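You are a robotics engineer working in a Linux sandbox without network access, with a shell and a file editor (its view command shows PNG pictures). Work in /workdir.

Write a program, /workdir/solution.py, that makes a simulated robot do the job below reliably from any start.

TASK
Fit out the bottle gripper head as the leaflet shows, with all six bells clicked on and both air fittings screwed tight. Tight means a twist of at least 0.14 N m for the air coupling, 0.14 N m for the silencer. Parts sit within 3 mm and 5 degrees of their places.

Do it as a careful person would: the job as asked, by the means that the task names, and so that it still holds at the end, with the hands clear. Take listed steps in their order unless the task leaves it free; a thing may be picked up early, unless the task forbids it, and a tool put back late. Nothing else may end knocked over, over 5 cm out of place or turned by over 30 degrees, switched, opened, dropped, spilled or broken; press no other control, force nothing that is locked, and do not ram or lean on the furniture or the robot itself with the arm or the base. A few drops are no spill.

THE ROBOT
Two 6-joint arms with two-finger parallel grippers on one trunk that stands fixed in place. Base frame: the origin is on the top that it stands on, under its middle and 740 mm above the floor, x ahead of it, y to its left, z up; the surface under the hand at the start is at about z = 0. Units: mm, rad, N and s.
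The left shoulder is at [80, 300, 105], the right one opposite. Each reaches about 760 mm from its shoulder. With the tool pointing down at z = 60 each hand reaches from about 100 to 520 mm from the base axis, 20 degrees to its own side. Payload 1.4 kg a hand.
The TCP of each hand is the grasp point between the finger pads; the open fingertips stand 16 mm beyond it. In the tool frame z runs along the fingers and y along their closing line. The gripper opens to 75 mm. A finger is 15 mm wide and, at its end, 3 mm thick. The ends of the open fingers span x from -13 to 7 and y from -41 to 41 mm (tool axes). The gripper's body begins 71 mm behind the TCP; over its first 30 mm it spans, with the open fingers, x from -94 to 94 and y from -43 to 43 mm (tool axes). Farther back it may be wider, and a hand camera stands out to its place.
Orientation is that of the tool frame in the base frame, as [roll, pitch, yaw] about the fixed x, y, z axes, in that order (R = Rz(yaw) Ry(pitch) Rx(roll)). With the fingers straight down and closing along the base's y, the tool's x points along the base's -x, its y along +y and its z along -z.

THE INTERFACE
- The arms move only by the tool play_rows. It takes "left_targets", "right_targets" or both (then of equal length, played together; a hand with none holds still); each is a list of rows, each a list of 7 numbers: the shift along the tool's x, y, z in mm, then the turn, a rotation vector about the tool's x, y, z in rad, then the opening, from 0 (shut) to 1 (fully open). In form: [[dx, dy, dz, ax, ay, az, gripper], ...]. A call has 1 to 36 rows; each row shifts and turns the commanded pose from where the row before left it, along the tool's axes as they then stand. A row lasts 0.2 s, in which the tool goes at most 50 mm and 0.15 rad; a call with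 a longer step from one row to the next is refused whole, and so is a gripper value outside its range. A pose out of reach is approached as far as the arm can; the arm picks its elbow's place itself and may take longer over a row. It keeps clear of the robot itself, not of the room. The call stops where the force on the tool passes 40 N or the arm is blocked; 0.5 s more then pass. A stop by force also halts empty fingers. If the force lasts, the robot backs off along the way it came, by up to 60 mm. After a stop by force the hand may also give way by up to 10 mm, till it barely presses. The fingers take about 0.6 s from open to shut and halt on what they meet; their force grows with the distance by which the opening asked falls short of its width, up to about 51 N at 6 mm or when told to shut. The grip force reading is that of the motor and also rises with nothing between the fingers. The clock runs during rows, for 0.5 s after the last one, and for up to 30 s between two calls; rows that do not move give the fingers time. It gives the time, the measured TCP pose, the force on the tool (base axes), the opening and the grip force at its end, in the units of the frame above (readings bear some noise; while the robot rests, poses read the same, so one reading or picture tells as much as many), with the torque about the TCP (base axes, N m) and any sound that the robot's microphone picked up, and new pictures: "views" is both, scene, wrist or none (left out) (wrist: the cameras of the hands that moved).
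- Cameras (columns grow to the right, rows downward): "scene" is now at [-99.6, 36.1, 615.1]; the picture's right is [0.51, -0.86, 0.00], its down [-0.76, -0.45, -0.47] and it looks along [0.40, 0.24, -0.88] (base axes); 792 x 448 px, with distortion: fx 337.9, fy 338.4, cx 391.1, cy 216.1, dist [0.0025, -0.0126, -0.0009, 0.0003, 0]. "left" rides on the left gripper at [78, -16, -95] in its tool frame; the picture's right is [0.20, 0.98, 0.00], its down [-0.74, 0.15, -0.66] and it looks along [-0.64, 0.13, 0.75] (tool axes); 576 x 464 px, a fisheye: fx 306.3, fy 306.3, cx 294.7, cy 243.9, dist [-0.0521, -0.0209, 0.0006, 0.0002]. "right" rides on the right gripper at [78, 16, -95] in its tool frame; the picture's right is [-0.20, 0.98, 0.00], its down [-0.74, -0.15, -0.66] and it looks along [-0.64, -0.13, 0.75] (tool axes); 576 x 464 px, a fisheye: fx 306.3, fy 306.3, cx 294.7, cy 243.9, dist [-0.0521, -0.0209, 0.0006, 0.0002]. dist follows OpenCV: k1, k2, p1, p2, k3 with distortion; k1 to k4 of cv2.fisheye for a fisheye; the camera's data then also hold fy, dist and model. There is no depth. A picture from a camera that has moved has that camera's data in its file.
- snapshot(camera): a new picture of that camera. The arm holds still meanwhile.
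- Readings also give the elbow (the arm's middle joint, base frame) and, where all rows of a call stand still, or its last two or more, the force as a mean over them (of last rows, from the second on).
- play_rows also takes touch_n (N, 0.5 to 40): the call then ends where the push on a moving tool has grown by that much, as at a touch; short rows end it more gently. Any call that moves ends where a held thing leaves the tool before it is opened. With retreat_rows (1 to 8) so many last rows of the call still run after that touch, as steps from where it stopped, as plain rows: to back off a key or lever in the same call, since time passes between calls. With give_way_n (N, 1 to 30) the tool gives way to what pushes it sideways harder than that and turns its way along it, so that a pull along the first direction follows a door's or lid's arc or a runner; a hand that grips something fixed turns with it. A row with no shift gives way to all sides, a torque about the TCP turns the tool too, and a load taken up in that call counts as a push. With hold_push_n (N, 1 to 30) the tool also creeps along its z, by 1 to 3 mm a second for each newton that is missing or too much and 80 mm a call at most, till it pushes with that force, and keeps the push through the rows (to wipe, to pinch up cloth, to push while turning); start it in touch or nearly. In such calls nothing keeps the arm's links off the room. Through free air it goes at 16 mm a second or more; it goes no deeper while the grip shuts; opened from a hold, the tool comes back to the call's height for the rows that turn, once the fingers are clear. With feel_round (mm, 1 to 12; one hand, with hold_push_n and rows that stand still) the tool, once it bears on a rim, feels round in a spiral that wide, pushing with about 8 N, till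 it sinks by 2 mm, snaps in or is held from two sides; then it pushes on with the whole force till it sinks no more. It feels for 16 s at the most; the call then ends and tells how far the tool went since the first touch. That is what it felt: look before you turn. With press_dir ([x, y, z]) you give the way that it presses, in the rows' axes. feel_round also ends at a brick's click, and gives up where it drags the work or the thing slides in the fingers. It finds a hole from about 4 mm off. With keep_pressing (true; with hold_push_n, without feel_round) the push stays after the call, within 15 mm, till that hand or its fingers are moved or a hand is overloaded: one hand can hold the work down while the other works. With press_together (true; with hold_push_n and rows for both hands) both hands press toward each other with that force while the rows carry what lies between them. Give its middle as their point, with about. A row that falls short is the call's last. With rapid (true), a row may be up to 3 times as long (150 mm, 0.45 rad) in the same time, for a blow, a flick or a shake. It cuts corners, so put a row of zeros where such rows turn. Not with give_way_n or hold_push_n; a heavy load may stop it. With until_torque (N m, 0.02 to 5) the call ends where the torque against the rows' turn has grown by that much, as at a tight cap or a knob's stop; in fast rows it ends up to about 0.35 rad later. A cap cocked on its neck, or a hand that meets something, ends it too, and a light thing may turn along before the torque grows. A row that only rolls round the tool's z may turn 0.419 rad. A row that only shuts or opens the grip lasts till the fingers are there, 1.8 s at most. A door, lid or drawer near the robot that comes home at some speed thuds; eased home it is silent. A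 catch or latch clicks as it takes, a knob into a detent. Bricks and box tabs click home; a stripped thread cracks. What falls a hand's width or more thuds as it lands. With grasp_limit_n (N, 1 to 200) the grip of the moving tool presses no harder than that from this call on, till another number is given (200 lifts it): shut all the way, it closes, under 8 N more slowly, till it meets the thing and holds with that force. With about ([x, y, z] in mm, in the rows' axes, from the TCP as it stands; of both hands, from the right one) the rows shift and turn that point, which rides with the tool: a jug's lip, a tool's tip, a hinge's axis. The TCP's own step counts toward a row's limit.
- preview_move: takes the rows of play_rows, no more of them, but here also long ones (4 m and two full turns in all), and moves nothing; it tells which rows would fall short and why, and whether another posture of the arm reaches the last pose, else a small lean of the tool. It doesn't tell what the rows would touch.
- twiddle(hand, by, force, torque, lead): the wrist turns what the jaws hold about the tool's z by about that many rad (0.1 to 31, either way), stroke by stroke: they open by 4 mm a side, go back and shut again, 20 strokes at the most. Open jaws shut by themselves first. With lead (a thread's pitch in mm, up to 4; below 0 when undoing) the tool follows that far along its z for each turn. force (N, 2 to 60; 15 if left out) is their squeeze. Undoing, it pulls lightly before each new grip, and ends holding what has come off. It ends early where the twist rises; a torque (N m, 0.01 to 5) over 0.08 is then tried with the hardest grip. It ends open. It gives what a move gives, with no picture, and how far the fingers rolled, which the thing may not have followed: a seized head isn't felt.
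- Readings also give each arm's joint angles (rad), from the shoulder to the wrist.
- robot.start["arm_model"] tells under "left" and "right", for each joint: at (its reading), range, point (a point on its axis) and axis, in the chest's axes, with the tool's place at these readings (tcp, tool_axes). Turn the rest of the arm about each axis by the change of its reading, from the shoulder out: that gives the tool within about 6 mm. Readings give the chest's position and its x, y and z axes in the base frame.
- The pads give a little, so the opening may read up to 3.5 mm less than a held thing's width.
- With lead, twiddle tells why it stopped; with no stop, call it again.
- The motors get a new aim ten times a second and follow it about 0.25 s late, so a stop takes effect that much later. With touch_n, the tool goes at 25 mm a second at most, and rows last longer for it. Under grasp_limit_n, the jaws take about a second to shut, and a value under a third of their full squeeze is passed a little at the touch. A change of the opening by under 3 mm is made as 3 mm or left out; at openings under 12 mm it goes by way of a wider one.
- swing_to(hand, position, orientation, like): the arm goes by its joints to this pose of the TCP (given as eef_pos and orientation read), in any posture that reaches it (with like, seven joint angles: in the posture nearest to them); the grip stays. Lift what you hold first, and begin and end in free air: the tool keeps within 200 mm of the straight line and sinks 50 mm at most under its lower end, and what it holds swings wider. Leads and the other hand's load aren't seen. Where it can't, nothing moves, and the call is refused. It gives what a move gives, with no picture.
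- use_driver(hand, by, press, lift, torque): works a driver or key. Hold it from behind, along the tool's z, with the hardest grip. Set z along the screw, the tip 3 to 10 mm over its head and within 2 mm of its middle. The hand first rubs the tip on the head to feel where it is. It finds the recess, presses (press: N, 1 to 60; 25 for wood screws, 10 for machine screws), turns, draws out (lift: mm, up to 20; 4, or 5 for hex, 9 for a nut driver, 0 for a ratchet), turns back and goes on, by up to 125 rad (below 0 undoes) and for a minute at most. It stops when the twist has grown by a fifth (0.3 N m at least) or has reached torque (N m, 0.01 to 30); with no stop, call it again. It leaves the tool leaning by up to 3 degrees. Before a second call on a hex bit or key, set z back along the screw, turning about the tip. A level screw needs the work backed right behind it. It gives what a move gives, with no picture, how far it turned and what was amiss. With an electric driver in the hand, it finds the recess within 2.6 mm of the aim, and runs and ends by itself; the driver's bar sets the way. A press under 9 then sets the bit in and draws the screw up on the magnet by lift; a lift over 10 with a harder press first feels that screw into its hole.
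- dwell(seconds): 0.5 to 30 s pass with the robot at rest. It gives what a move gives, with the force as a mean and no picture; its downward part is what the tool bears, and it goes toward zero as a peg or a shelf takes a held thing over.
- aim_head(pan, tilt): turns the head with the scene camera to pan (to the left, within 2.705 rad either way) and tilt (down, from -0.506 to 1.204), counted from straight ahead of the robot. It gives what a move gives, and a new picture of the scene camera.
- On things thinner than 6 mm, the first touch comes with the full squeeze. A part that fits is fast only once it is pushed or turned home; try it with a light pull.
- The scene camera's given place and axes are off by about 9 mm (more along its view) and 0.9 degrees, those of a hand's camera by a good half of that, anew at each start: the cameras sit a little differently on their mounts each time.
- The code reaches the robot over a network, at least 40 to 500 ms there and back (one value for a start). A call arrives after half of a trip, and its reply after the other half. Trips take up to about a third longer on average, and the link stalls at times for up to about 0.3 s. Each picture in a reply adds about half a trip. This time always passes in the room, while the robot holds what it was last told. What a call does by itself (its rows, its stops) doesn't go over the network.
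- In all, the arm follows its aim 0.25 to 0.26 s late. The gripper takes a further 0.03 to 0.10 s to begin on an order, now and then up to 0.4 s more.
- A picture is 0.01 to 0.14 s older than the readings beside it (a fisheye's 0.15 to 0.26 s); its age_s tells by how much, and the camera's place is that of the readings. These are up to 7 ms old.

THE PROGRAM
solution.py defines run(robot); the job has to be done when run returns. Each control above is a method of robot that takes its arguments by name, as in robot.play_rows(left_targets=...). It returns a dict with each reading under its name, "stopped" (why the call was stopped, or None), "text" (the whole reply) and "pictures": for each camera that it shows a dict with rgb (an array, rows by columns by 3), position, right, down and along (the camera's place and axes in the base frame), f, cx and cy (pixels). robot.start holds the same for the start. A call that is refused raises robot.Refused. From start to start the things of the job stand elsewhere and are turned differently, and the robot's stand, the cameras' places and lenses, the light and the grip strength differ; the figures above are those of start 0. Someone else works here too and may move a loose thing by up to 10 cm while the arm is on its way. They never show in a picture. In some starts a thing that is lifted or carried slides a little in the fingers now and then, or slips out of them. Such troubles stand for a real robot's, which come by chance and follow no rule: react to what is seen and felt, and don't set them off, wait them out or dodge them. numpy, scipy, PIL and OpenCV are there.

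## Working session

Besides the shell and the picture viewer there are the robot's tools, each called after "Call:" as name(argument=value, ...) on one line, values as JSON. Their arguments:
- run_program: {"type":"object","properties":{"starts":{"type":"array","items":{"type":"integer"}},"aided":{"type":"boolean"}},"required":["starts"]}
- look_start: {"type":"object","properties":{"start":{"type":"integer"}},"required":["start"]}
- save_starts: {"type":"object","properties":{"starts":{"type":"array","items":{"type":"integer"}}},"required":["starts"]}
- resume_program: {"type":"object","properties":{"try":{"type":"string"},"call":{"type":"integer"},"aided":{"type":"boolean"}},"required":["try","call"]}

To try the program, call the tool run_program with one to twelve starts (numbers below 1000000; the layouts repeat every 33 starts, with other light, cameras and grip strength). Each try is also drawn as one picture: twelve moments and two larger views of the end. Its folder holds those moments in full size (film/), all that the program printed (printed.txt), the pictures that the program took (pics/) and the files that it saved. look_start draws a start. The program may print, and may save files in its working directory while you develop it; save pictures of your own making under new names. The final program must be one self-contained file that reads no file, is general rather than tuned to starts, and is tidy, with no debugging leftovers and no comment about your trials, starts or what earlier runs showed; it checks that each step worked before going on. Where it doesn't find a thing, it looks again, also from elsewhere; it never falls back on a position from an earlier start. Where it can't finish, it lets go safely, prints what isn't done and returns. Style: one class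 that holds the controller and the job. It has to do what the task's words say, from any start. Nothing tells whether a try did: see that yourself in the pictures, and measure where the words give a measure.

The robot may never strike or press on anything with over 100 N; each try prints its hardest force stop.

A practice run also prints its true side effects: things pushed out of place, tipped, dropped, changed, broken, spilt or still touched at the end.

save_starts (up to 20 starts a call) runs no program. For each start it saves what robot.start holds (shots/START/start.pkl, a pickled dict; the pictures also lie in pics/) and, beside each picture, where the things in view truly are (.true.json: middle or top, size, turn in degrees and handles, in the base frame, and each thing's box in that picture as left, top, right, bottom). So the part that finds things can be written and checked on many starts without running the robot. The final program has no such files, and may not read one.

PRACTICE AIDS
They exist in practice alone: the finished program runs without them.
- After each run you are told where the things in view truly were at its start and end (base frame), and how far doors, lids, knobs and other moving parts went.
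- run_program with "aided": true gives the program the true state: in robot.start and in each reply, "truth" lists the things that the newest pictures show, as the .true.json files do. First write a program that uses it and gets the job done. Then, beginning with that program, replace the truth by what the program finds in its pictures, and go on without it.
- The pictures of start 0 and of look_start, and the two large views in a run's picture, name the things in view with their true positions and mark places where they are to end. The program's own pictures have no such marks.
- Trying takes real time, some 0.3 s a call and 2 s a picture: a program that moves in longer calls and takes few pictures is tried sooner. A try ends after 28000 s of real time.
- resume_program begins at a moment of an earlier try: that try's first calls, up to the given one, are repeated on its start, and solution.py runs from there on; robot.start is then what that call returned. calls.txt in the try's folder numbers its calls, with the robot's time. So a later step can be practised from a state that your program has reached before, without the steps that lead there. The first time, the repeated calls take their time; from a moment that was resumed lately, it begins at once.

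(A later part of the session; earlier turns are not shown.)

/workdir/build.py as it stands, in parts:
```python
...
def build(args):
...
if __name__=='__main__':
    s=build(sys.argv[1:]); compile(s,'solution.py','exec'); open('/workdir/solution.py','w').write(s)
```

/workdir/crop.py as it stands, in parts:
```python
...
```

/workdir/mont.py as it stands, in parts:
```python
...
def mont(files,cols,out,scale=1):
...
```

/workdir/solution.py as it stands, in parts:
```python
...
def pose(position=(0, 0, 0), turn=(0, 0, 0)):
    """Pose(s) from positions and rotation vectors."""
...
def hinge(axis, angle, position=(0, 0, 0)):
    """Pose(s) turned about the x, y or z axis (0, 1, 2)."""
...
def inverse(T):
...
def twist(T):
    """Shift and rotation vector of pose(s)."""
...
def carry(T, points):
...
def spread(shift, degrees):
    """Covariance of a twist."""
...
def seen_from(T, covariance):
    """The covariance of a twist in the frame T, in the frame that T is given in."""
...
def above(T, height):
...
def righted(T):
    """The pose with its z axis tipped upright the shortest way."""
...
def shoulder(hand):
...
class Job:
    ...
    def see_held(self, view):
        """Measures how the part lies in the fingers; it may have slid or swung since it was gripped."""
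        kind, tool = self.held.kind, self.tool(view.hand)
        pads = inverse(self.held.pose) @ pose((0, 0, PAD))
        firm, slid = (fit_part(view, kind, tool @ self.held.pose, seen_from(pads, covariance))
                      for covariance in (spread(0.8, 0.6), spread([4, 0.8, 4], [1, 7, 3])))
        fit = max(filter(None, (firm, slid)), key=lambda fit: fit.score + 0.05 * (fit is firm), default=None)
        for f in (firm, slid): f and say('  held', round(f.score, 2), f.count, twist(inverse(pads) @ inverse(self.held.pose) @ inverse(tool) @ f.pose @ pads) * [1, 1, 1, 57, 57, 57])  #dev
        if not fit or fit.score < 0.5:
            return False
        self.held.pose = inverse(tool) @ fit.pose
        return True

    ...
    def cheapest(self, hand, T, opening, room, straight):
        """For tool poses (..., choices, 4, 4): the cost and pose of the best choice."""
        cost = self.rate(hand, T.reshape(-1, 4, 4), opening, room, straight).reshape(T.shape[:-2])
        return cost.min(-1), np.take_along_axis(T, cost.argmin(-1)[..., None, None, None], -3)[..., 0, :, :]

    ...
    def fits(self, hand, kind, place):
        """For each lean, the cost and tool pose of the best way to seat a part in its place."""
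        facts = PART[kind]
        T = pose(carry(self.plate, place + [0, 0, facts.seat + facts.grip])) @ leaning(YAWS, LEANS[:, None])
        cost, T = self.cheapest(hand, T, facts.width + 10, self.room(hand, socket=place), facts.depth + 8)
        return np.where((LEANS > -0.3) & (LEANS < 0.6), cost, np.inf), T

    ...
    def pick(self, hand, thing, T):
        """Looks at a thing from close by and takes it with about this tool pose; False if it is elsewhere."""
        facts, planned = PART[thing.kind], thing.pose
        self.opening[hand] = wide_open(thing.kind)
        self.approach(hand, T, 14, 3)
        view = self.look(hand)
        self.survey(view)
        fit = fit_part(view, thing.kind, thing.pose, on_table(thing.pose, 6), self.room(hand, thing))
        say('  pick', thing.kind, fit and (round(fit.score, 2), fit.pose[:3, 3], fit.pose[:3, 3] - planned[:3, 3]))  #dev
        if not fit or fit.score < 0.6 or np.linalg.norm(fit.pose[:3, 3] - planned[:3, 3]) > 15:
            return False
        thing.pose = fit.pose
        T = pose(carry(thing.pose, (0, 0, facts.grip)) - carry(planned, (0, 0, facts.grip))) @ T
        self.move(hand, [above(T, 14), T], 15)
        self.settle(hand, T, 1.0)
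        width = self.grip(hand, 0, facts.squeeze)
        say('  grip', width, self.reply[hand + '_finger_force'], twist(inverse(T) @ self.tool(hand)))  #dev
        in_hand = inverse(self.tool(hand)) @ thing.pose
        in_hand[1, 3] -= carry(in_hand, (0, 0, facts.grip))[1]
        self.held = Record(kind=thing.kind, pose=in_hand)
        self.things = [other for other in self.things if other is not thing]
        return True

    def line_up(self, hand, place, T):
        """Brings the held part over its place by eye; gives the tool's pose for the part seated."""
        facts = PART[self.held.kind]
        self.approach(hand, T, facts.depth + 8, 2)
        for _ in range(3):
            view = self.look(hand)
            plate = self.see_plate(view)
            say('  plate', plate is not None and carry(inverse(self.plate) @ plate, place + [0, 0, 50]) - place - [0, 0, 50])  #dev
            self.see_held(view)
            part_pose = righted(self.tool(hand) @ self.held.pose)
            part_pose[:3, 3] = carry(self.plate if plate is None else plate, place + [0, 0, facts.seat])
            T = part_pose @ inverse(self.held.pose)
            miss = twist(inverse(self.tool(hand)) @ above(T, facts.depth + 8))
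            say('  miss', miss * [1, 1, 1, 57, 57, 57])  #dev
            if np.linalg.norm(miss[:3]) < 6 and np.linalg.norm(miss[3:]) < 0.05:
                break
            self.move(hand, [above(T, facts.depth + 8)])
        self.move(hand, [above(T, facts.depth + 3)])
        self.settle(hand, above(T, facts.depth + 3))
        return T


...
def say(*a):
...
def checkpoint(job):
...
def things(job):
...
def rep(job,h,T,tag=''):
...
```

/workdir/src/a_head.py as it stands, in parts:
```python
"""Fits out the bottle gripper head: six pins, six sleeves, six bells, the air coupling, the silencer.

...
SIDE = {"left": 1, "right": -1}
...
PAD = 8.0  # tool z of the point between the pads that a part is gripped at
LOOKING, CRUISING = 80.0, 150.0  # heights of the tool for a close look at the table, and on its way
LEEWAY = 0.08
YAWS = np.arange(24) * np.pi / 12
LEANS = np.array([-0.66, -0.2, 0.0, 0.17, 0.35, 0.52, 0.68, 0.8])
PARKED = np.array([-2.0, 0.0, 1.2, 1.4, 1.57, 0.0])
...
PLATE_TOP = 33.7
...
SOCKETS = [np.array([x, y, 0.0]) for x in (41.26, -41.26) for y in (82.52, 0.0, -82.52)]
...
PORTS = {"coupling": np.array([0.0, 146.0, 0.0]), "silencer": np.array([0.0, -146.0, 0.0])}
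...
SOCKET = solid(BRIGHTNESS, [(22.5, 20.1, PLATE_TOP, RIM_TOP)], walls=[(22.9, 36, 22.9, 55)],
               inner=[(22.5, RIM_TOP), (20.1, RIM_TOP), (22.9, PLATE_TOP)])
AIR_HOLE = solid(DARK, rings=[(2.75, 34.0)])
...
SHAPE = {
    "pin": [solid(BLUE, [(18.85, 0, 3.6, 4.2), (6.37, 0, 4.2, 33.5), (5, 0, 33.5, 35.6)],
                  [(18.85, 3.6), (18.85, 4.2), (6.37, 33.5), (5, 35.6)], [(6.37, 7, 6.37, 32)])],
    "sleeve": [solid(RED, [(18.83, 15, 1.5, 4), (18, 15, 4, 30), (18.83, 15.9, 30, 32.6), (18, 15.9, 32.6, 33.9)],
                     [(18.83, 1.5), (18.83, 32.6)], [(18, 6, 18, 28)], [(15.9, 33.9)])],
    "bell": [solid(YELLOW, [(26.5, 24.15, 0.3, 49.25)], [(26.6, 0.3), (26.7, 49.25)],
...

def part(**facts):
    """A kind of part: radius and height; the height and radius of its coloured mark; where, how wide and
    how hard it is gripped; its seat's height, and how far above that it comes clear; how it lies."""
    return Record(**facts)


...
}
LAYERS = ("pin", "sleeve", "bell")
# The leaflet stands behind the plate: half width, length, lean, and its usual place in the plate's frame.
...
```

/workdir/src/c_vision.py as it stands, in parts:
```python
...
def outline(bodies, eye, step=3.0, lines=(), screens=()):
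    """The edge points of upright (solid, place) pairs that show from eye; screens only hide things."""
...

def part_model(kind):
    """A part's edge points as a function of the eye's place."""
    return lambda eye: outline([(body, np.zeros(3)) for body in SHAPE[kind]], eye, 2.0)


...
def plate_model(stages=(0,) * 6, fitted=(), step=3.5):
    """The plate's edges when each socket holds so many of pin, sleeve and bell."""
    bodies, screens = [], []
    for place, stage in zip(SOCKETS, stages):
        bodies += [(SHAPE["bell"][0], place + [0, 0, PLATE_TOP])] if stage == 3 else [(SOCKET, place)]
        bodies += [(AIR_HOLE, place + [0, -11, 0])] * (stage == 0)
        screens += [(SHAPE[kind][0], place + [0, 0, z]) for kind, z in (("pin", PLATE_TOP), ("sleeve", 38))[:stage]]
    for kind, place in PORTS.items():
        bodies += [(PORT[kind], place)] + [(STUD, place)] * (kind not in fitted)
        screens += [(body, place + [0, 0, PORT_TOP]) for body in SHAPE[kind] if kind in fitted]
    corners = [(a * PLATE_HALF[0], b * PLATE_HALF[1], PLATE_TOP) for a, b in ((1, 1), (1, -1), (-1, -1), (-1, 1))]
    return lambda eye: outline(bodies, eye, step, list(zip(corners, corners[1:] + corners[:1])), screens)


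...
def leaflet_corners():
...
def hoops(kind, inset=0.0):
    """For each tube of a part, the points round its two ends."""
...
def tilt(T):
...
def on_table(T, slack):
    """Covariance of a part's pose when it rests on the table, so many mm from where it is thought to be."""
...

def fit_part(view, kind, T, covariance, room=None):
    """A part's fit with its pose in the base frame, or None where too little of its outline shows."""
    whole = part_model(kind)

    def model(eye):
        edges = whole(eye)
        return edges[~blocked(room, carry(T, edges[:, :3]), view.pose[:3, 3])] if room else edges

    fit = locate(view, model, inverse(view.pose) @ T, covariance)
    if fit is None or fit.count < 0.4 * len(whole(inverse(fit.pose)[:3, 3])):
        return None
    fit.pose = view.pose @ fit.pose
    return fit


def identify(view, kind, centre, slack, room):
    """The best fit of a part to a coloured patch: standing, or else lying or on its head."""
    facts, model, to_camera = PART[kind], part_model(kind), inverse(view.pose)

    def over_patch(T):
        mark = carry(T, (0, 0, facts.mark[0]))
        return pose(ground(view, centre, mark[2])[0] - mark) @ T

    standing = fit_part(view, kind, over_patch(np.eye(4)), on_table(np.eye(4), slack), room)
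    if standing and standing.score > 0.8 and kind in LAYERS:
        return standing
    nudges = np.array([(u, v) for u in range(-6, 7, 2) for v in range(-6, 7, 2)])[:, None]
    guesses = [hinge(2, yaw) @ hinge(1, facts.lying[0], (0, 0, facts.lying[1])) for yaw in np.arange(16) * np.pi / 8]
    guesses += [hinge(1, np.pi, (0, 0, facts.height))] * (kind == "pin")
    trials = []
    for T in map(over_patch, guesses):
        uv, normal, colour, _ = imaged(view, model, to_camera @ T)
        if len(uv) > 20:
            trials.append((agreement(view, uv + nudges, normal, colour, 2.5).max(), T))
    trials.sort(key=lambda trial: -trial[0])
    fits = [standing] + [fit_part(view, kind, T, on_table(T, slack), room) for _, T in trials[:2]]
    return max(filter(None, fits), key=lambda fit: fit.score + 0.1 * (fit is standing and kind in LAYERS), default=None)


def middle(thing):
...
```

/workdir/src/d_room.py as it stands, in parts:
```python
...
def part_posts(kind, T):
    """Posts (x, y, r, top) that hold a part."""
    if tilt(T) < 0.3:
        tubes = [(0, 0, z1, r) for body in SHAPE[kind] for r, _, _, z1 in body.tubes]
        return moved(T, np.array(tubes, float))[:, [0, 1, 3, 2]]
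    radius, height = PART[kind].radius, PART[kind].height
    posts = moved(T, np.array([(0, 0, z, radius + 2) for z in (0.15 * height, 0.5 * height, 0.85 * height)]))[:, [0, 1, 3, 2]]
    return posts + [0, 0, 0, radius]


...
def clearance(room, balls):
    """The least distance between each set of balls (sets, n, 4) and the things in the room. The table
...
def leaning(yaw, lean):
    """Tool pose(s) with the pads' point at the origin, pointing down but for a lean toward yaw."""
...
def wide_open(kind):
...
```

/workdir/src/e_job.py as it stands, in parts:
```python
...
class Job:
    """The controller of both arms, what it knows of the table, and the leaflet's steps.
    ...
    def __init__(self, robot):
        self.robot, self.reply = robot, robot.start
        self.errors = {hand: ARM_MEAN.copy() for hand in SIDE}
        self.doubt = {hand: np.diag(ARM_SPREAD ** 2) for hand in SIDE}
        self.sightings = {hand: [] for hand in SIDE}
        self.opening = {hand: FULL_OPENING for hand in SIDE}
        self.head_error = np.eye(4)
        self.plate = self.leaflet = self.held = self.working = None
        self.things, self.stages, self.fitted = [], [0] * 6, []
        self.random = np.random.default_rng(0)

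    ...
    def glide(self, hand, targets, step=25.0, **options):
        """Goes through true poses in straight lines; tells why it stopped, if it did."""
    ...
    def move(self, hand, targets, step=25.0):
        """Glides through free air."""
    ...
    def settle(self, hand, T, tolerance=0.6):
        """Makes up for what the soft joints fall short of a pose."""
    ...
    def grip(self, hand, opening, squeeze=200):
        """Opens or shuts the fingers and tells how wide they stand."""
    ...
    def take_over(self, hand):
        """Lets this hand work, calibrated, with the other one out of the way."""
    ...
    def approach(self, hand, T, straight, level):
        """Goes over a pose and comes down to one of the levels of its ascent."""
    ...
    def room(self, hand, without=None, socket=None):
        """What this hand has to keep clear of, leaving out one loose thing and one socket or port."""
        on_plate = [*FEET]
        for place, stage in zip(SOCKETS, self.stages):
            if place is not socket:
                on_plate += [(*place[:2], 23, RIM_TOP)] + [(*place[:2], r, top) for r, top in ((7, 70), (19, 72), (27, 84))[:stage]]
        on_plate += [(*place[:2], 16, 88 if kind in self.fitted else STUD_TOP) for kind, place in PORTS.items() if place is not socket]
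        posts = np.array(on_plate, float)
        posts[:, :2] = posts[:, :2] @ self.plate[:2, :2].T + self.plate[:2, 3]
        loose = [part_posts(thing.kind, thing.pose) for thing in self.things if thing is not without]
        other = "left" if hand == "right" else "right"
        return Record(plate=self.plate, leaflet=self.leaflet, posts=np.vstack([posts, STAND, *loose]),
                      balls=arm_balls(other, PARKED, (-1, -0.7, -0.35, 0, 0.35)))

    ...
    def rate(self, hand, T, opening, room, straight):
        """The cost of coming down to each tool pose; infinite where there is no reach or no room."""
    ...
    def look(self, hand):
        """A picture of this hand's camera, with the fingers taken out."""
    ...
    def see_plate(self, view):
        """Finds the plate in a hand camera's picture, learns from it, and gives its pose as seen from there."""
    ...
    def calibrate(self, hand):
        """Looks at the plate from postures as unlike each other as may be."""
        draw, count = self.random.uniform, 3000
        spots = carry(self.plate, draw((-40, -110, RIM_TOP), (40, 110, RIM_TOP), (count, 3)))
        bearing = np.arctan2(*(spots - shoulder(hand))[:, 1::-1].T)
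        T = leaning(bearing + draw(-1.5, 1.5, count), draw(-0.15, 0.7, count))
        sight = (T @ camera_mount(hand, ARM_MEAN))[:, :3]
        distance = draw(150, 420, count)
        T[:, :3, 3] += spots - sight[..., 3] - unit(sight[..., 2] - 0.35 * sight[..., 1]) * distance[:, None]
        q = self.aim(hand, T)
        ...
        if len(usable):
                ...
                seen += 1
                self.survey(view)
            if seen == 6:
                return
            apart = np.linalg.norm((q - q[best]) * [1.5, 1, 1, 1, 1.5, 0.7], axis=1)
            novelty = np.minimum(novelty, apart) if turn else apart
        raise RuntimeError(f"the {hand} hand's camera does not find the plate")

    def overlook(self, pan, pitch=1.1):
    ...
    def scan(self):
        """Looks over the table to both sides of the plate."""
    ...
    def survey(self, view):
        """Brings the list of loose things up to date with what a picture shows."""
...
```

View /workdir/v/a.png

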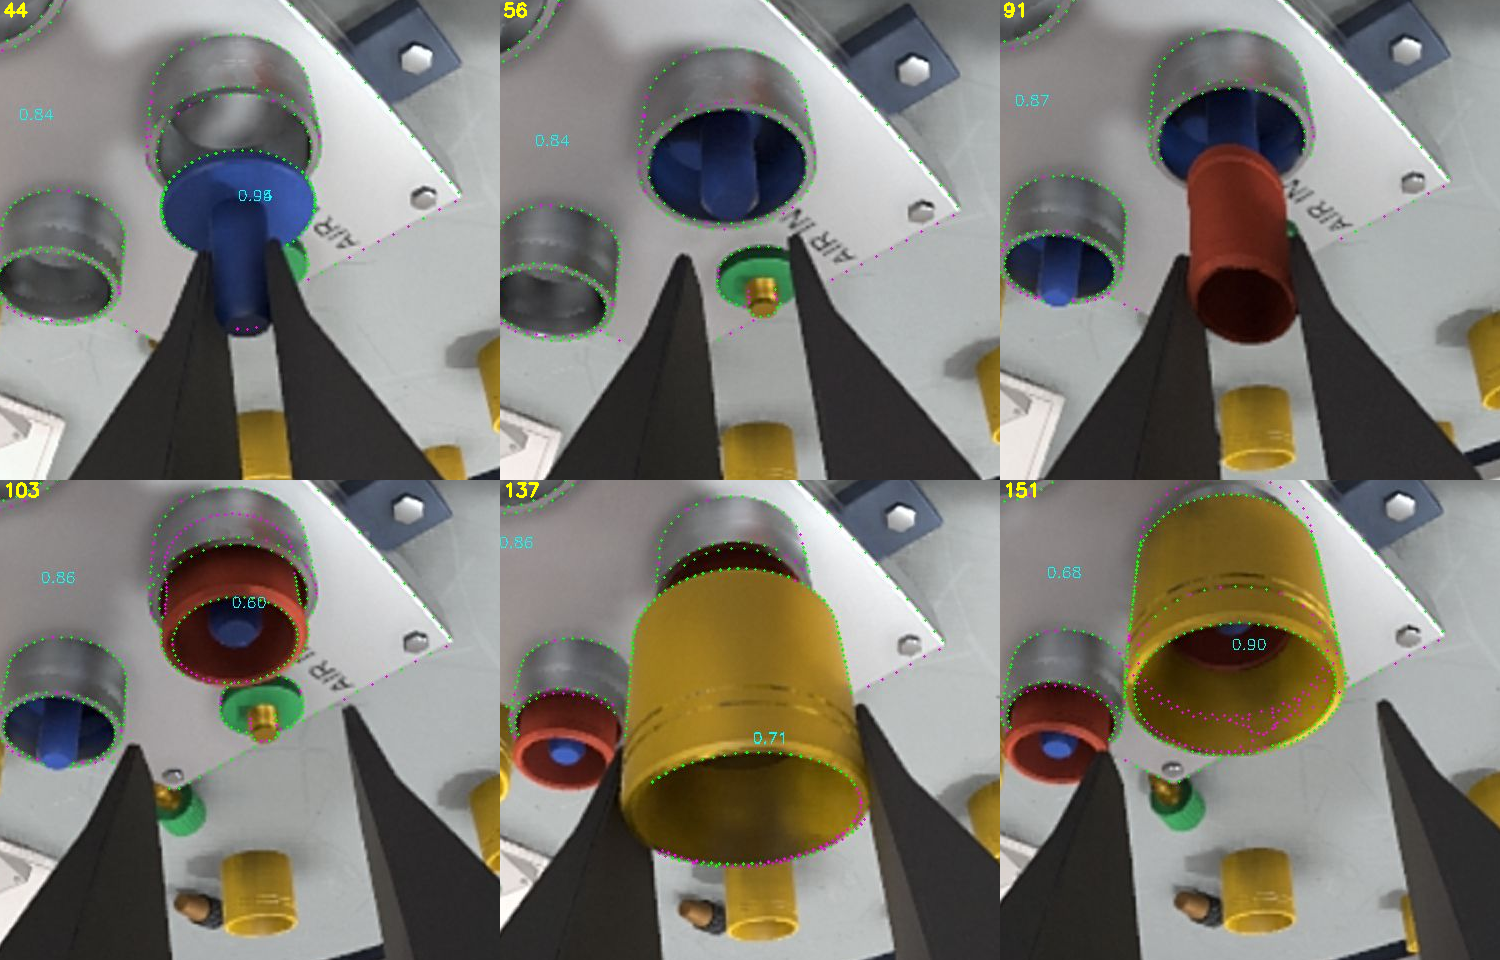

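```bash
cd /workdir && sed -n '1,6p' runs/009_start5/calls.txt; sed -n '33,38p' runs/009_start5/calls.txt; python3 - <<'E'
s=open('src/a_head.py').read()
i=s.index('def part('); j=s.index('LAYERS =')
s=s[:i]+'''# For each kind of part: radius, height; height and radius of its coloured mark; the height it is gripped at
# when standing and when lying; its width there, and the opening and force that hold it; the height of its
# seat, and how far over that it comes clear; its tilt and height when it lies.
PART = {
    "pin": Record(radius=19, height=36, mark=(10, 13), grip=(28, 19), width=12.8, shut=0, squeeze=200,
                  seat=34.0, depth=25, lying=(1.97, 19.0)),
    "sleeve": Record(radius=19, height=34, mark=(17, 20), grip=(29, 17), width=37.5, shut=29, squeeze=200,
                     seat=39.0, depth=32, lying=(1.571, 19.0)),
    "bell": Record(radius=27, height=50, mark=(25, 29), grip=(36, 25), width=53.5, shut=0, squeeze=200,
                   seat=46.2, depth=27, lying=(1.571, 27.0)),
    "coupling": Record(radius=14, height=46, mark=(11, 14), grip=(16, 13), width=28, shut=0, squeeze=200,
                       seat=38.6, depth=12, lying=(1.571, 14.0)),
    "silencer": Record(radius=14, height=47, mark=(34, 11), grip=(16, 13), width=28, shut=0, squeeze=200,
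                       seat=38.6, depth=12, lying=(1.571, 14.0)),
}
'''+s[j:]
s=s.replace("LEANS = np.array([-0.66, -0.2, 0.0, 0.17, 0.35, 0.52, 0.68, 0.8])","LEANS = np.array([-0.62, -0.2, 0.0, 0.17, 0.35, 0.52, 0.68, 0.82])")
open('src/a_head.py','w').write(s)
s=open('src/c_vision.py').read()
s=s.replace('''        bodies += [(SHAPE["bell"][0], place + [0, 0, PLATE_TOP])] if stage == 3 else [(SOCKET, place)]
        bodies += [(AIR_HOLE, place + [0, -11, 0])] * (stage == 0)
        screens += [(SHAPE[kind][0], place + [0, 0, z]) for kind, z in (("pin", PLATE_TOP), ("sleeve", 38))[:stage]]
''','''        parts = [(SHAPE[kind][0], place + [0, 0, PART[kind].seat]) for kind in LAYERS[:stage]]
        bodies += [(SOCKET, place)] + [(AIR_HOLE, place + [0, -11, 0])] * (stage == 0) + parts[2:]
        screens += parts[:2]
''')
s=s.replace('''def part_model(kind):
    """A part's edge points as a function of the eye's place."""
    return lambda eye: outline([(body, np.zeros(3)) for body in SHAPE[kind]], eye, 2.0)
''','''def part_model(kind, squash=1.0):
    """A part's edge points as a function of the eye's place; a soft one may be squashed along its y."""
    scale = np.array([1, squash, 1])
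    return lambda eye: outline([(body, np.zeros(3)) for body in SHAPE[kind]], eye / scale, 2.0) * [*scale, *scale, 1, 1, 1, 1]
''')
s=s.replace("def fit_part(view, kind, T, covariance, room=None):","def fit_part(view, kind, T, covariance, room=None, squash=1.0):").replace("whole = part_model(kind)","whole = part_model(kind, squash)")
s=s.replace('''    guesses += [hinge(1, np.pi, (0, 0, facts.height))] * (kind == "pin")
''','').replace("standing, or else lying or on its head","standing, or else lying")
open('src/c_vision.py','w').write(s)
s=open('src/e_job.py').read()
s=s.replace("(27, 84))","(27, 96))").replace("(19, 72)","(19, 73)")
s=s.replace("self.plate = self.leaflet = self.held = self.working = None","self.plate = self.leaflet = self.table = self.held = self.working = None")
s=s.replace('''                self.survey(view)
                return self.scan()
''','''                self.survey(view)
                self.scan()
                standing = [middle(thing) for thing in self.things if thing.kind in LAYERS]
                standing += [*map(shoulder, SIDE), *carry(self.leaflet, leaflet_corners()[2:])]
                self.table = cv2.convexHull(np.float32(standing)[:, :2].copy())
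                return
''')
open('src/e_job.py','w').write(s)
s=open('src/a_head.py').read()
s=s.replace("CRUISING = 80.0, 150.0","CRUISING = 80.0, 160.0")
open('src/a_head.py','w').write(s)
E
cat >> src/d_room.py <<'E'
def standing(T):
    return tilt(T) < 0.3


def grip_point(kind, T):
    return carry(T, (0, 0, PART[kind].grip[0 if standing(T) else 1]))


def lying_grips(kind, T, leans):
    """Tool poses (..., leans, 2) across the axis of lying part(s), from its top's side and from its foot's."""
    heading = np.arctan2(T[..., 1, 2], T[..., 0, 2])[..., None, None] + [np.pi, 0]
    tools = leaning(heading, np.asarray(leans)[:, None])
    tools[..., :3, 3] += (T @ [0, 0, PART[kind].grip[1], 1])[..., None, None, :3]
    return tools


def set_downs(kind, in_hand, spots, yaws, lean):
    """Tool poses (spots, yaws) at which a part that is held like this just touches the table."""
    tools = leaning(yaws, lean) + np.zeros((len(spots), 1, 1, 1))
    part_pose = tools @ in_hand
    tools[..., :2, 3] += spots[:, None, :2] - (part_pose @ [0, 0, PART[kind].grip[1], 1])[..., :2]
    tools[..., 2, 3] -= carry(part_pose[0, 0], np.vstack(hoops(kind)))[:, 2].min()
    return tools


E
sed -i 's/    if tilt(T) < 0.3:/    if standing(T):/' src/d_room.py
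sed -i 's/standing = \[middle/known = [middle/; s/standing += \[/known += [/; s/np.float32(standing)/np.float32(known)/' src/e_job.py
sed -i 's/\bstanding = fit_part/upright = fit_part/; s/if standing and standing.score/if upright and upright.score/; s/return standing$/return upright/; s/fits = \[standing\]/fits = [upright]/; s/fit is standing/fit is upright/' src/c_vision.py
cat > src/f_job.py <<'E'

    def see_held(self, view):
        """Measures how the part lies in the fingers; it may have slid or swung since it was gripped."""
        kind, tool = self.held.kind, self.tool(view.hand)
        pads = inverse(self.held.pose) @ pose((0, 0, PAD))
        squash = min(self.reply[view.hand + "_width"] / PART[kind].width, 1) if kind == "sleeve" else 1
        firm, slid = (fit_part(view, kind, tool @ self.held.pose, seen_from(pads, covariance), squash=squash)
                      for covariance in (spread(0.8, 0.6), spread([4, 0.8, 4], [1, 7, 1])))
        fit = max(filter(None, (firm, slid)), key=lambda fit: fit.score + 0.05 * (fit is firm), default=None)
        for f in (firm, slid): f and say('  held', round(f.score, 2), f.count, twist(inverse(pads) @ inverse(self.held.pose) @ inverse(tool) @ f.pose @ pads) * [1, 1, 1, 57, 57, 57])  #dev
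        if not fit or fit.score < 0.5:
            return False
        self.held.pose = inverse(tool) @ fit.pose
        return True

    # ------------------------------------------------------------ planning

    def cheapest(self, hand, T, opening, room, straight):
        """For tool poses (..., choices, 4, 4): the cost and pose of the best choice."""
        cost = self.rate(hand, T.reshape(-1, 4, 4), opening, room, straight).reshape(T.shape[:-2])
        return cost.min(-1), np.take_along_axis(T, cost.argmin(-1)[..., None, None, None], -3)[..., 0, :, :]

    def grips(self, hand, thing):
        """For each lean, the cost and tool pose of the best grip on a thing."""
        if standing(thing.pose):
            T = pose(grip_point(thing.kind, thing.pose)) @ leaning(YAWS, LEANS[:, None])
        else:
            T = lying_grips(thing.kind, thing.pose, LEANS)
        cost, T = self.cheapest(hand, T, wide_open(thing.kind), self.room(hand, thing), 14)
        return cost + 3 * (hand != self.working) + 4 * thing.tries, T

    def fits(self, hand, kind, place):
        """For each lean, the cost and tool pose of the best way to seat a part in its place."""
        facts = PART[kind]
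        T = pose(carry(self.plate, place + [0, 0, facts.seat + facts.grip[0]])) @ leaning(YAWS, LEANS[:, None])
        cost, T = self.cheapest(hand, T, facts.width + 10, self.room(hand, socket=place), facts.depth + 13)
        return np.where((LEANS > -0.3) & (LEANS < 0.6), cost, np.inf), T

    def open_places(self, kind):
        if kind in PORTS:
            return [PORTS[kind]] * (kind not in self.fitted)
        return [place for place, stage in zip(SOCKETS, self.stages) if stage == LAYERS.index(kind)]

    def free_spots(self, thing, hands):
        """Free places on the table that suit these hands best."""
        spots = np.array([(x, y, 20.0) for x in range(100, 540, 25) for y in range(-450, 451, 25)
                          if cv2.pointPolygonTest(self.table, (x, y), False) > 0])
        balls = np.column_stack([spots, np.full(len(spots), PART[thing.kind].radius)])
        gap = clearance(self.room(hands[0], thing), balls[:, None] + [0, 0, 25, 0], table=False, flat=True)
        awkward = sum(abs(np.linalg.norm(spots - shoulder(hand), axis=1) - 370) for hand in hands) - 2 * np.minimum(gap, 90)
        return spots[[k for k in np.argsort(awkward) if gap[k] > 25][:40]] * [1, 1, 0]

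    def plan(self, kind):
        """The cheapest next carry of such a part: to its place if it can, or else to a better spot."""
        fits = {hand: [(place, *self.fits(hand, kind, place)) for place in self.open_places(kind)] for hand in SIDE}
        grips = [(hand, thing, *self.grips(hand, thing)) for thing in self.things if thing.kind == kind for hand in SIDE]
        plans = []
        for hand, thing, cost, T in grips:
            for place, fit_cost, goal in fits[hand] if standing(thing.pose) else ():
                k = np.argmin(cost + fit_cost)
                total = cost[k] + fit_cost[k] - np.linalg.norm(goal[k, :3, 3] - shoulder(hand)) / 40
                plans.append(Record(cost=total, hand=hand, thing=thing, grip=T[k], place=place, goal=goal[k]))
        if not any(np.isfinite(plan.cost) for plan in plans):
            seating = {hand: np.min([cost for _, cost, _ in fits[hand]], 0) for hand in SIDE}
            for hand, thing, cost, T in sorted(grips, key=lambda grip: grip[2].min())[:2]:
                if np.isfinite(cost.min()):
                    plans += self.plans_aside(hand, thing, cost, T, seating)
        return min((plan for plan in plans if np.isfinite(plan.cost)), key=lambda plan: plan.cost, default=None)

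    def plans_aside(self, hand, thing, grip_cost, grip, seating):
        """Ways to set a thing down where it can be seated from; one that lies is stood up, or first laid ready."""
        kind, opening, plans = thing.kind, wide_open(thing.kind), []
        mounter = min(SIDE, key=lambda other: seating[other].min())
        spots = self.free_spots(thing, [hand, mounter])
        onward = np.full(len(spots), 40.0)
        for other in SIDE:
            leans = np.isfinite(seating[other])
            if leans.any():
                yaws = np.arctan2(*(spots - shoulder(other))[:, 1::-1].T)[:, None, None] + [-1, -0.5, 0, 0.5, 1]
                T = pose(spots + [0, 0, PART[kind].grip[0]])[:, None, None] @ leaning(yaws, LEANS[leans, None])
                cost = self.cheapest(other, T, opening, self.room(other, thing), 14)[0]
                onward = np.minimum(onward, (cost + seating[other][leans]).min(1))
        onward += 60 * (np.linalg.norm((spots - middle(thing))[:, :2], axis=1) < 40) * standing(thing.pose)
        room = self.room(hand, thing)
        ready = self.free_spots(thing, [hand])[:20]
        for k in [k for k in np.argsort(grip_cost) if np.isfinite(grip_cost[k])]:
            in_hand = inverse(grip[k]) @ thing.pose
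            tilts = tilt(leaning(0.0, LEANS) @ in_hand)
            if tilts.min() < (0.6 if kind == "pin" else 0.3):
                T = set_downs(kind, in_hand, spots, YAWS[::2], LEANS[np.argmin(tilts)])
                cost = self.rate(hand, T.reshape(-1, 4, 4), opening, room, 14).reshape(T.shape[:2]) + onward[:, None]
            elif len(plans) < 2:
                T = set_downs(kind, in_hand, ready, YAWS, LEANS[k])
                again = lying_grips(kind, T @ in_hand, LEANS[-1:])[:, :, 0, 0]
                cost = 50 + sum(self.rate(hand, A.reshape(-1, 4, 4), opening, room, 14) for A in (T, again))
            else:
                continue
            plans.append(Record(cost=grip_cost[k] + cost.min(), hand=hand, thing=thing, grip=grip[k], place=None,
                                goal=T.reshape(-1, 4, 4)[cost.argmin()]))
            if standing(thing.pose) and sum(np.isfinite(plan.cost) for plan in plans) == 2:
                break
        return plans

    # ------------------------------------------------------------ handling

    def pick(self, hand, thing, T):
        """Looks at a thing from close by and takes it with about this tool pose; False if it is elsewhere."""
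        kind, facts, planned = thing.kind, PART[thing.kind], thing.pose
        self.opening[hand] = wide_open(kind)
        self.approach(hand, T, 14, 3)
        view = self.look(hand)
        self.survey(view)
        fit = fit_part(view, kind, thing.pose, on_table(thing.pose, 6), self.room(hand, thing))
        say('  pick', kind, fit and (round(float(fit.score), 2), fit.pose[:3, 3], fit.pose[:3, 3] - planned[:3, 3]))  #dev
        if not fit or fit.score < 0.6 or np.linalg.norm(fit.pose[:3, 3] - planned[:3, 3]) > 15:
            return False
        thing.pose = fit.pose
        turn = 0 if standing(planned) else np.angle((fit.pose[:2, 2] @ [1, 1j]) / (planned[:2, 2] @ [1, 1j]))
        T = hinge(2, turn, grip_point(kind, thing.pose)) @ pose(-grip_point(kind, planned)) @ T
        self.move(hand, [above(T, 14), above(T, 6)], 15)
        self.move(hand, [T])
        self.settle(hand, T, 2.0)
        width = self.grip(hand, facts.shut, facts.squeeze)
        say('  grip', width, self.reply[hand + '_finger_force'], twist(inverse(T) @ self.tool(hand)))  #dev
        in_hand = inverse(self.tool(hand)) @ thing.pose
        in_hand = in_hand @ hinge(2, np.arctan2(-in_hand[1, 0], in_hand[1, 1]))
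        in_hand[1, 3] -= carry(inverse(self.tool(hand)), grip_point(kind, thing.pose))[1]
        self.held = Record(kind=kind, pose=in_hand)
        self.things = [other for other in self.things if other is not thing]
        self.move(hand, [above(self.tool(hand), 14)])
        return True

    def let_go(self, hand, spare, lift):
        """Opens the fingers so much wider than the part, and lifts them clear."""
        self.grip(hand, PART[self.held.kind].width + spare)
        self.held = None
        self.move(hand, [above(self.tool(hand), lift)])

    def put_down(self, hand, T):
        """Sets the held part on the table at about this tool pose."""
        kind = self.held.kind
        self.approach(hand, T, 14, 3)
        view = self.look(hand)
        self.see_held(view)
        self.survey(view)
        T = above(T, -carry(T @ self.held.pose, np.vstack(hoops(kind)))[:, 2].min())
        self.move(hand, [above(T, 14), above(T, 6)], 15)
        self.glide(hand, [above(T, -2)], 4, touch_n=5)
        rep(self, hand, T, 'down')  #dev
        rest = self.tool(hand) @ self.held.pose
        if tilt(rest) < 0.7:
            rest = pose(rest[:3, 3] * [1, 1, 0])
        self.things.append(Record(kind=kind, pose=rest, distance=300.0, tries=0))
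        self.let_go(hand, 20, 14)

    def line_up(self, hand, place, T):
        """Brings the held part over its place by eye; gives the tool's pose for the part seated."""
        facts = PART[self.held.kind]
        self.approach(hand, T, facts.depth + 13, 2)
        for _ in range(3):
            view = self.look(hand)
            plate = self.see_plate(view)
            say('  plate', plate is not None and carry(inverse(self.plate) @ plate, place + [0, 0, 50]) - place - [0, 0, 50])  #dev
            self.see_held(view)
            part_pose = righted(self.tool(hand) @ self.held.pose)
            part_pose[:3, 3] = carry(self.plate if plate is None else plate, place + [0, 0, facts.seat])
            T = part_pose @ inverse(self.held.pose)
            miss = twist(inverse(self.tool(hand)) @ above(T, facts.depth + 13))
            say('  miss', miss * [1, 1, 1, 57, 57, 57])  #dev
            if np.linalg.norm(miss[:3]) < 8 and np.linalg.norm(miss[3:]) < 0.1:
                break
            self.move(hand, [above(T, facts.depth + 13)])
        for height in 8, 3:
            self.move(hand, [above(T, facts.depth + height)])
            rep(self, hand, T, 'over')  #dev
        return T
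E
python3 - <<'E'
s=open('/workdir/src/f_job.py').read()
s=s.replace('''        spots = np.array([(x, y, 20.0) for''','''        spots = np.array([(x, y, 0.0) for''')
s=s.replace('''        balls = np.column_stack([spots, np.full(len(spots), PART[thing.kind].radius)])
        gap = clearance(self.room(hands[0], thing), balls[:, None] + [0, 0, 25, 0], table=False, flat=True)
''','''        gap = clearance(self.room(hands[0], thing), np.insert(spots, 3, 0, 1)[:, None]) - PART[thing.kind].radius
''').replace("[:40]] * [1, 1, 0]","[:40]]")
open('/workdir/src/f_job.py','w').write(s)
E
cat > x3.py <<'E'
def experiment(job):
    job.things=[t for t in job.things if not(t.kind=='coupling' and t.pose[0,3]<350)]
    job.table=cv2.convexHull(np.float32([middle(t)[:2] for t in job.things]+[(60,300),(60,-300)]))
    kind='coupling'
    for n in range(5):
        checkpoint(job)
        p=job.plan(kind); h=p.hand; f=PART[kind]; say(kind,h,p.cost,p.thing.pose[:3,3],p.place,'lean',np.degrees(np.arccos(-p.grip[2,2])),p.goal[:3,3],np.degrees(np.arccos(-p.goal[2,2])))
        job.take_over(h)
        if p.place is not None:
            p.grip=pose(grip_point(kind,p.thing.pose))@leaning(np.arctan2(p.grip[1,1],p.grip[0,1])-np.pi/2,0.); p.goal=pose(carry(job.plate,p.place+[0,0,f.seat+f.grip[0]]))@leaning(1.0,0.)
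        if not job.pick(h,p.thing,p.grip): continue
        if p.place is None: job.put_down(h,p.goal); continue
        T=job.line_up(h,p.place,p.goal)
        job.glide(h,[above(T,0)],4,touch_n=5); rep(job,h,T,'touch'); say(job.reply['text'][:300])
        job.T=T; checkpoint(job)
        job.look(h)
        break
E
python3 build.py exp=x3.py from=008:32
cat > q3.py <<'E'
import pickle,sys
exec(open('/workdir/solution.py').read())
L,S=pickle.load(open('runs/008_start5/log.pkl','rb'))
class R: start=L[-1][3]
job=Job(R); job.__dict__.update(pickle.loads(S[32]))
job.things=[t for t in job.things if not(t.kind=='coupling' and t.pose[0,3]<350)]
job.table=cv2.convexHull(np.float32([middle(t)[:2] for t in job.things]+[(60,300),(60,-300)]))
for kind in PART:
    t=_tm.time(); job.stages=[min(list(PART).index(kind),3)]*6; p=job.plan(kind)
    print(kind,round(_tm.time()-t,1),p and (p.hand,p.cost,p.thing.pose[:3,3],p.place,np.degrees(np.arccos(-p.grip[2,2])),p.goal[:3,3],np.degrees(np.arccos(-p.goal[2,2]))))
E
python3 q3.py
```

```text
1 1.3 s play_rows
2 6.5 s play_rows
3 7.8 s play_rows
4 12.9 s play_rows
5 14.1 s aim_head
6 18.9 s aim_head
33 92.4 s play_rows
34 94.0 s play_rows
35 94.8 s play_rows
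36 97.2 s play_rows
37 98.2 s play_rows
38 100.1 s play_rows
pin 0.5 ('right', np.float64(-10.939873119951008), array([454.25, -16.  ,  -0.81]), array([-41.26,  82.52,   0.  ]), np.float64(20.053522829578817), array([259.53, 127.2 ,  69.51]), np.float64(20.053522829578817))
sleeve 0.5 ('right', np.float64(-10.932774605554464), array([ 322.89, -441.93,   -0.29]), array([-41.26,  82.52,   0.  ]), np.float64(20.053522829578817), array([259.53, 127.2 ,  75.51]), np.float64(20.053522829578817))
bell 0.5 ('right', np.float64(-10.633615882048334), array([ 92.39, 110.13,   1.24]), array([-41.26,  82.52,   0.  ]), np.float64(20.053522829578817), array([259.53, 127.2 ,  89.71]), np.float64(20.053522829578817))
coupling 0.8 ('left', np.float64(59.48077564152889), array([423.74, 265.33,  11.94]), None, np.float64(9.740282517224015), array([448.65, 275.  ,  21.69]), np.float64(9.740282517224015))
silencer 1.2 ('left', np.float64(61.13239533434374), array([537.73, 411.34,  13.56]), None, np.float64(20.053522829578817), array([372.35, 374.29,  21.32]), np.float64(20.053522829578817))
```

Call:
resume_program(try="runs/008_start5", call=32)

```text
start 5: the program ran to its end; ended at 176 s after 48 calls; force stops 0; side effects: neck coupling is still touched; picture: runs/010_start5/film.png
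truly, at the start (base frame, mm): centring pin middle [217.0, -167.0, 18.0], turned -124.0 degrees; rubber sleeve middle [171.0, 92.0, 17.0], turned -107.0 degrees; centring pin middle [457.0, -11.0, 18.0], turned 122.0 degrees; rubber sleeve middle [330.0, -441.0, 17.0], turned 121.0 degrees; centring pin middle [342.0, -328.0, 18.0], turned -24.0 degrees; rubber sleeve middle [654.0, -252.0, 17.0], turned -176.0 degrees; centring pin middle [354.0, -222.0, 18.0], turned -21.0 degrees; rubber sleeve middle [248.0, -249.0, 17.0], turned 153.0 degrees; centring pin middle [445.0, -307.0, 18.0], turned -124.0 degrees; rubber sleeve middle [478.0, -163.0, 17.0], turned -95.0 degrees; centring pin middle [364.0, -128.0, 18.0], turned -150.0 degrees; rubber sleeve middle [468.0, -389.0, 17.0], turned 96.0 degrees; guide bell middle [463.0, 381.0, 25.0], turned -48.0 degrees; guide bell middle [95.0, 112.0, 25.0], turned 81.0 degrees; guide bell middle [274.0, 424.0, 25.0], turned -103.0 degrees; guide bell middle [424.0, 118.0, 25.0], turned 129.0 degrees
truly, at the end (base frame, mm): centring pin middle [217.0, -167.0, 18.0], turned -124.0 degrees; rubber sleeve middle [171.0, 92.0, 17.0], turned -107.0 degrees; centring pin middle [457.0, -11.0, 18.0], turned 122.0 degrees; rubber sleeve middle [330.0, -441.0, 17.0], turned 121.0 degrees; centring pin middle [342.0, -328.0, 18.0], turned -24.0 degrees; rubber sleeve middle [654.0, -252.0, 17.0], turned -176.0 degrees; centring pin middle [354.0, -222.0, 18.0], turned -21.0 degrees; rubber sleeve middle [248.0, -249.0, 17.0], turned 153.0 degrees; centring pin middle [445.0, -307.0, 18.0], turned -124.0 degrees; rubber sleeve middle [478.0, -163.0, 17.0], turned -95.0 degrees; centring pin middle [364.0, -128.0, 18.0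], turned -150.0 degrees; rubber sleeve middle [468.0, -389.0, 17.0], turned 96.0 degrees; guide bell middle [463.0, 381.0, 25.0], turned -48.0 degrees; guide bell middle [95.0, 112.0, 25.0], turned 81.0 degrees; guide bell middle [274.0, 424.0, 25.0], turned -103.0 degrees; guide bell middle [424.0, 118.0, 25.0], turned 129.0 degrees
[423.74 265.33  11.94] None lean 9.740282517224015 [448.65 275.    21.69] 9.740282517224015
[36]   pick coupling (0.85, array([421.88, 266.34,   9.56]), array([-1.87,  1.02, -2.38]))
[39]   grip 26.0 54.2 [-0.55 -0.56  0.46  0.   -0.   -0.  ]
[44]   held 0.27 45 [-0.63  0.39 -0.62  0.01  0.01  0.05]
[44]   held 0.64 44 [ 0.42  0.2  -3.07 -0.05  3.74 -0.29]
[46] stopped: stopped in row 3 (left hand): the force on the tool changed by as much as was asked; the commanded pose now lies on the row's line, as far along as the tool got
[46]    down off [-0.5  -0.69 -1.72] [-0.1  -0.04 -0.24] F [-0.5, 0.5, 1.8] M [0.01, 0.01, 0.03] w 26.0 53.7 {}
[48] coupling left 9.441465952344187 [460.91 274.48  12.02] None lean 38.961130068896004 [375.   370.35  21.52] 35.52338329811105
[52]   pick coupling (0.98, array([460.89, 276.09,  11.63]), array([-0.02,  1.6 , -0.39]))
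[55]   grip 25.6 53.4 [ 0.52  0.44  1.28 -0.   -0.    0.  ]
[60]   held 0.28 46 [-0.57  0.36 -0.3   0.03  0.12  0.03]
[60]   held 0.8 46 [-2.08  0.73  2.22 -0.02  4.78 -0.06]
[62]    down off [-0.83  0.48 -1.95] [ 0.01  0.22 -0.35] F [-0.3, -0.4, 1.1] M [-0.02, 0.02, -0.01] w 25.6 54.0 {}
[64] coupling left -6.492128352351324 [374.83 372.29  -0.  ] [  0. 146.   0.] lean 9.740282517224015 [301.3  193.11  62.48] 9.740282517224015
[68]   pick coupling (0.67, array([376.84, 367.76,  -2.43]), array([ 2.01, -4.53, -2.43]))
[71]   grip 25.9 53.7 [-0.22 -0.12  0.03  0.   -0.01 -0.  ]
[76]   plate [-0.04 -0.31  0.14]
[76]   held 0.48 50 [-0.02  0.12 -0.15  0.3  -0.09 -0.  ]
[76]   held 0.68 47 [ 0.18 -0.05 -1.51  0.07 -3.15 -0.  ]
[76]   miss [-2.18 -2.1   0.63  0.4   2.55  0.02]
[77]    over off [-0.1   1.23 19.35] [ 0.36 -0.25  0.62] F [-1.7, 0.3, -0.4] M [0.07, -0.03, 0.01] w 25.9 54.2 {}
[78]    over off [ 0.59 -0.16 16.7 ] [-0.21  0.12 -0.02] F [0.0, -0.1, -0.3] M [0.05, 0.01, 0.04] w 25.9 54.0 {}
[79] stopped: stopped in row 4 (left hand): the force on the tool changed by as much as was asked; the commanded pose now lies on the row's line, as far along as the tool got
[79]    touch off [-0.26 -0.72 10.8 ] [-0.3   0.18 -0.19] F [-0.9, 0.4, -0.3] M [-0.02, 0.01, -0.04] w 25.9 53.7 {}
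[79] time: 175.0
left_eef_pos: [306.0, 195.6, 72.9]
left_orientation: [3.138, -0.089, -2.11]
left_wrist_force: [-0.9, 0.4, -0.3]
left_torque: [-0.02, 0.01, -0.04]
left_width: 25.9
left_finger_force: 53.7
left_joint angles: [0.194, 0.073, 0.0, 1.977, 1.124, 1.487, 1.223]
left_elbow: [98.0, 291.9, 368.0]
r
[80] cpu 5 wall 91 sim 176
```

```bash
cd /workdir && python3 crop.py 010 3 c 36 44 52 60 68 76 80
```

```text
[ WARN:0@0.035] global loadsave.cpp:275 findDecoder imread_('/workdir/runs/010_start5/fit0080.jpg'): can't open/read file: check file path/integrity
Traceback (most recent call last):
  File "/workdir/crop.py", line 8, in <module>
    if im is None: im=cv2.resize(cv2.imread(sorted(glob.glob(f'{run}/pics/{n:03d}_*.png'))[0]),None,fx=2,fy=2,interpolation=cv2.INTER_CUBIC)
                                            ~~~~~~~~~~~~~~~~~~~~~~~~~~~~~~~~~~~~~~~~~~~~~~^^^
IndexError: list index out of range
```

View /workdir/v/a.png

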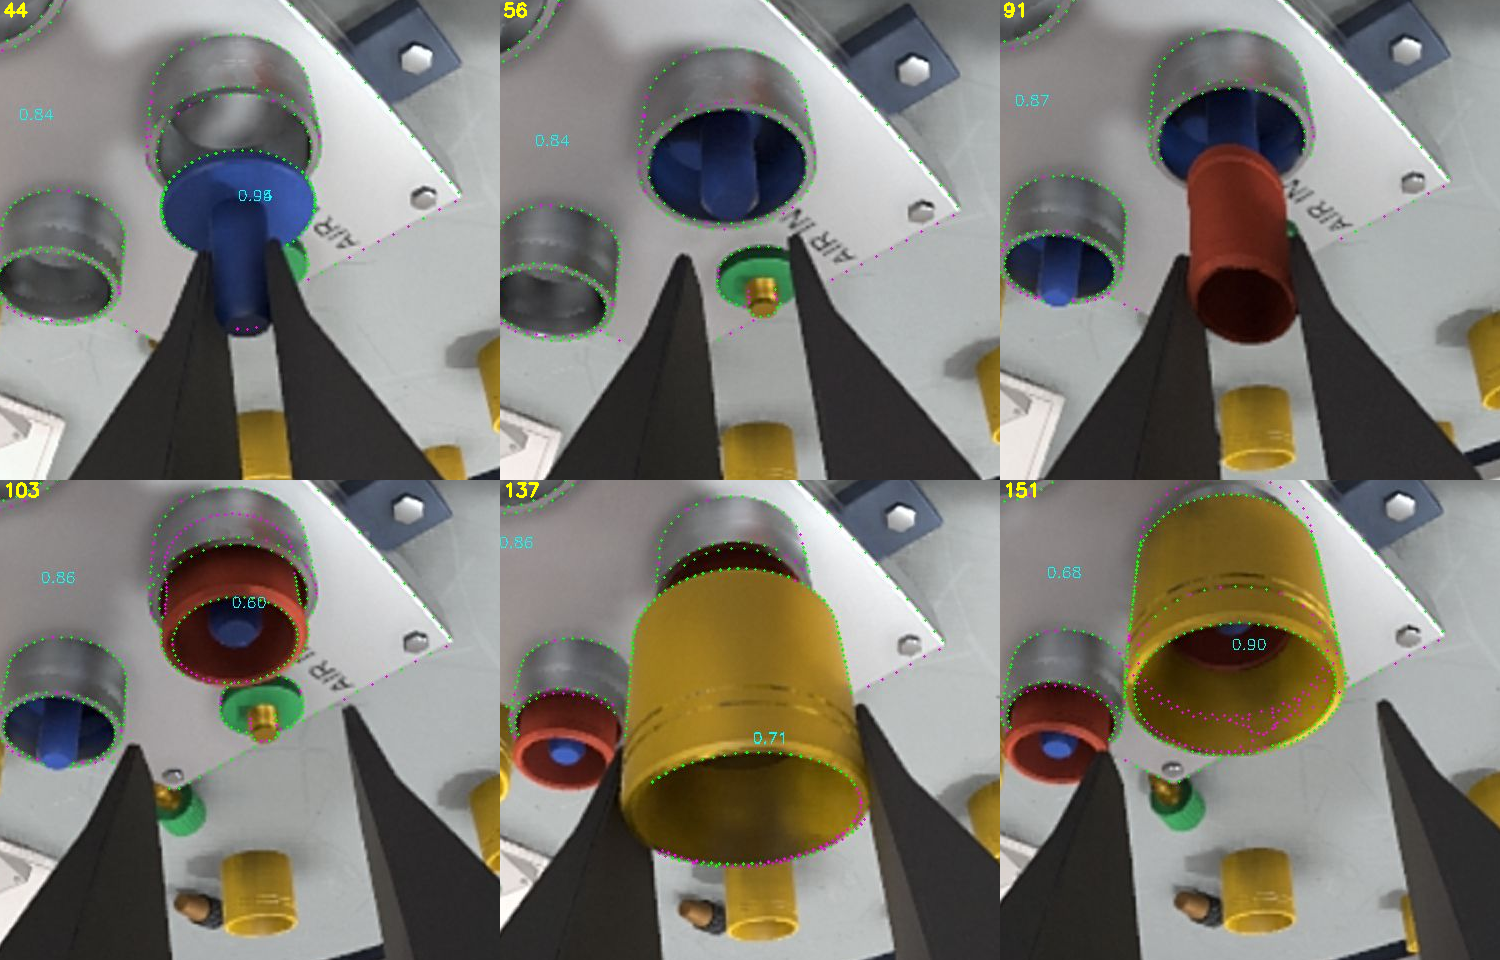

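```bash
cd /workdir && cat > tools.py <<'E'
import glob,pickle,cv2,numpy as np,os
def rundir(r): return glob.glob(f'/workdir/runs/{r}*')[0]
def load(r):
    d=rundir(r); L,S=pickle.load(open(d+'/log.pkl','rb'))
    files=sorted(glob.glob(d+'/pics/*.png'),key=lambda f:int(os.path.basename(f).split('_')[0]))
    pics=[(n,c,p) for n,name,k,rep in L[1:] for c,p in rep['pictures'].items()]
    for (n,c,p),f in zip(pics[::-1],files[::-1]):
        assert c in f,(n,c,f); p['file']=f
    return {n:(name,k,rep) for n,name,k,rep in L},S
def pic(L,n):
    p=dict(list(L[n][2]['pictures'].values())[0]); p['rgb']=cv2.imread(p['file'])[:,:,::-1].copy(); return p
E
cat > crop.py <<'E'
import sys,os
from tools import *
from mont import mont
run=rundir(sys.argv[1]); cols=int(sys.argv[2]); mode=sys.argv[3]; L,_=load(sys.argv[1])
ims=[]
for n in sys.argv[4:]:
    raw=n.endswith('r'); n=int(n.rstrip('r'))
    f=f'{run}/fit{n:04d}.jpg'
    im=cv2.imread(f) if os.path.exists(f) and not raw else cv2.resize(pic(L,n)['rgb'][:,:,::-1],None,fx=2,fy=2,interpolation=cv2.INTER_CUBIC)
    if mode=='c': im=im[200:600,370:770].copy()
    elif mode=='m': im=cv2.resize(im[60:760,200:960],None,fx=.6,fy=.6,interpolation=cv2.INTER_AREA)
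    else: im=cv2.resize(im,None,fx=.5,fy=.5,interpolation=cv2.INTER_AREA)
    cv2.putText(im,str(n),(3,16),0,.6,(0,255,255),2); ims.append(im)
mont(ims,cols,'/workdir/v/a.png')
E
rm v/a.png; python3 crop.py 010 4 c 36 44 52 60 68 76 80
```

```text
(no output)
```

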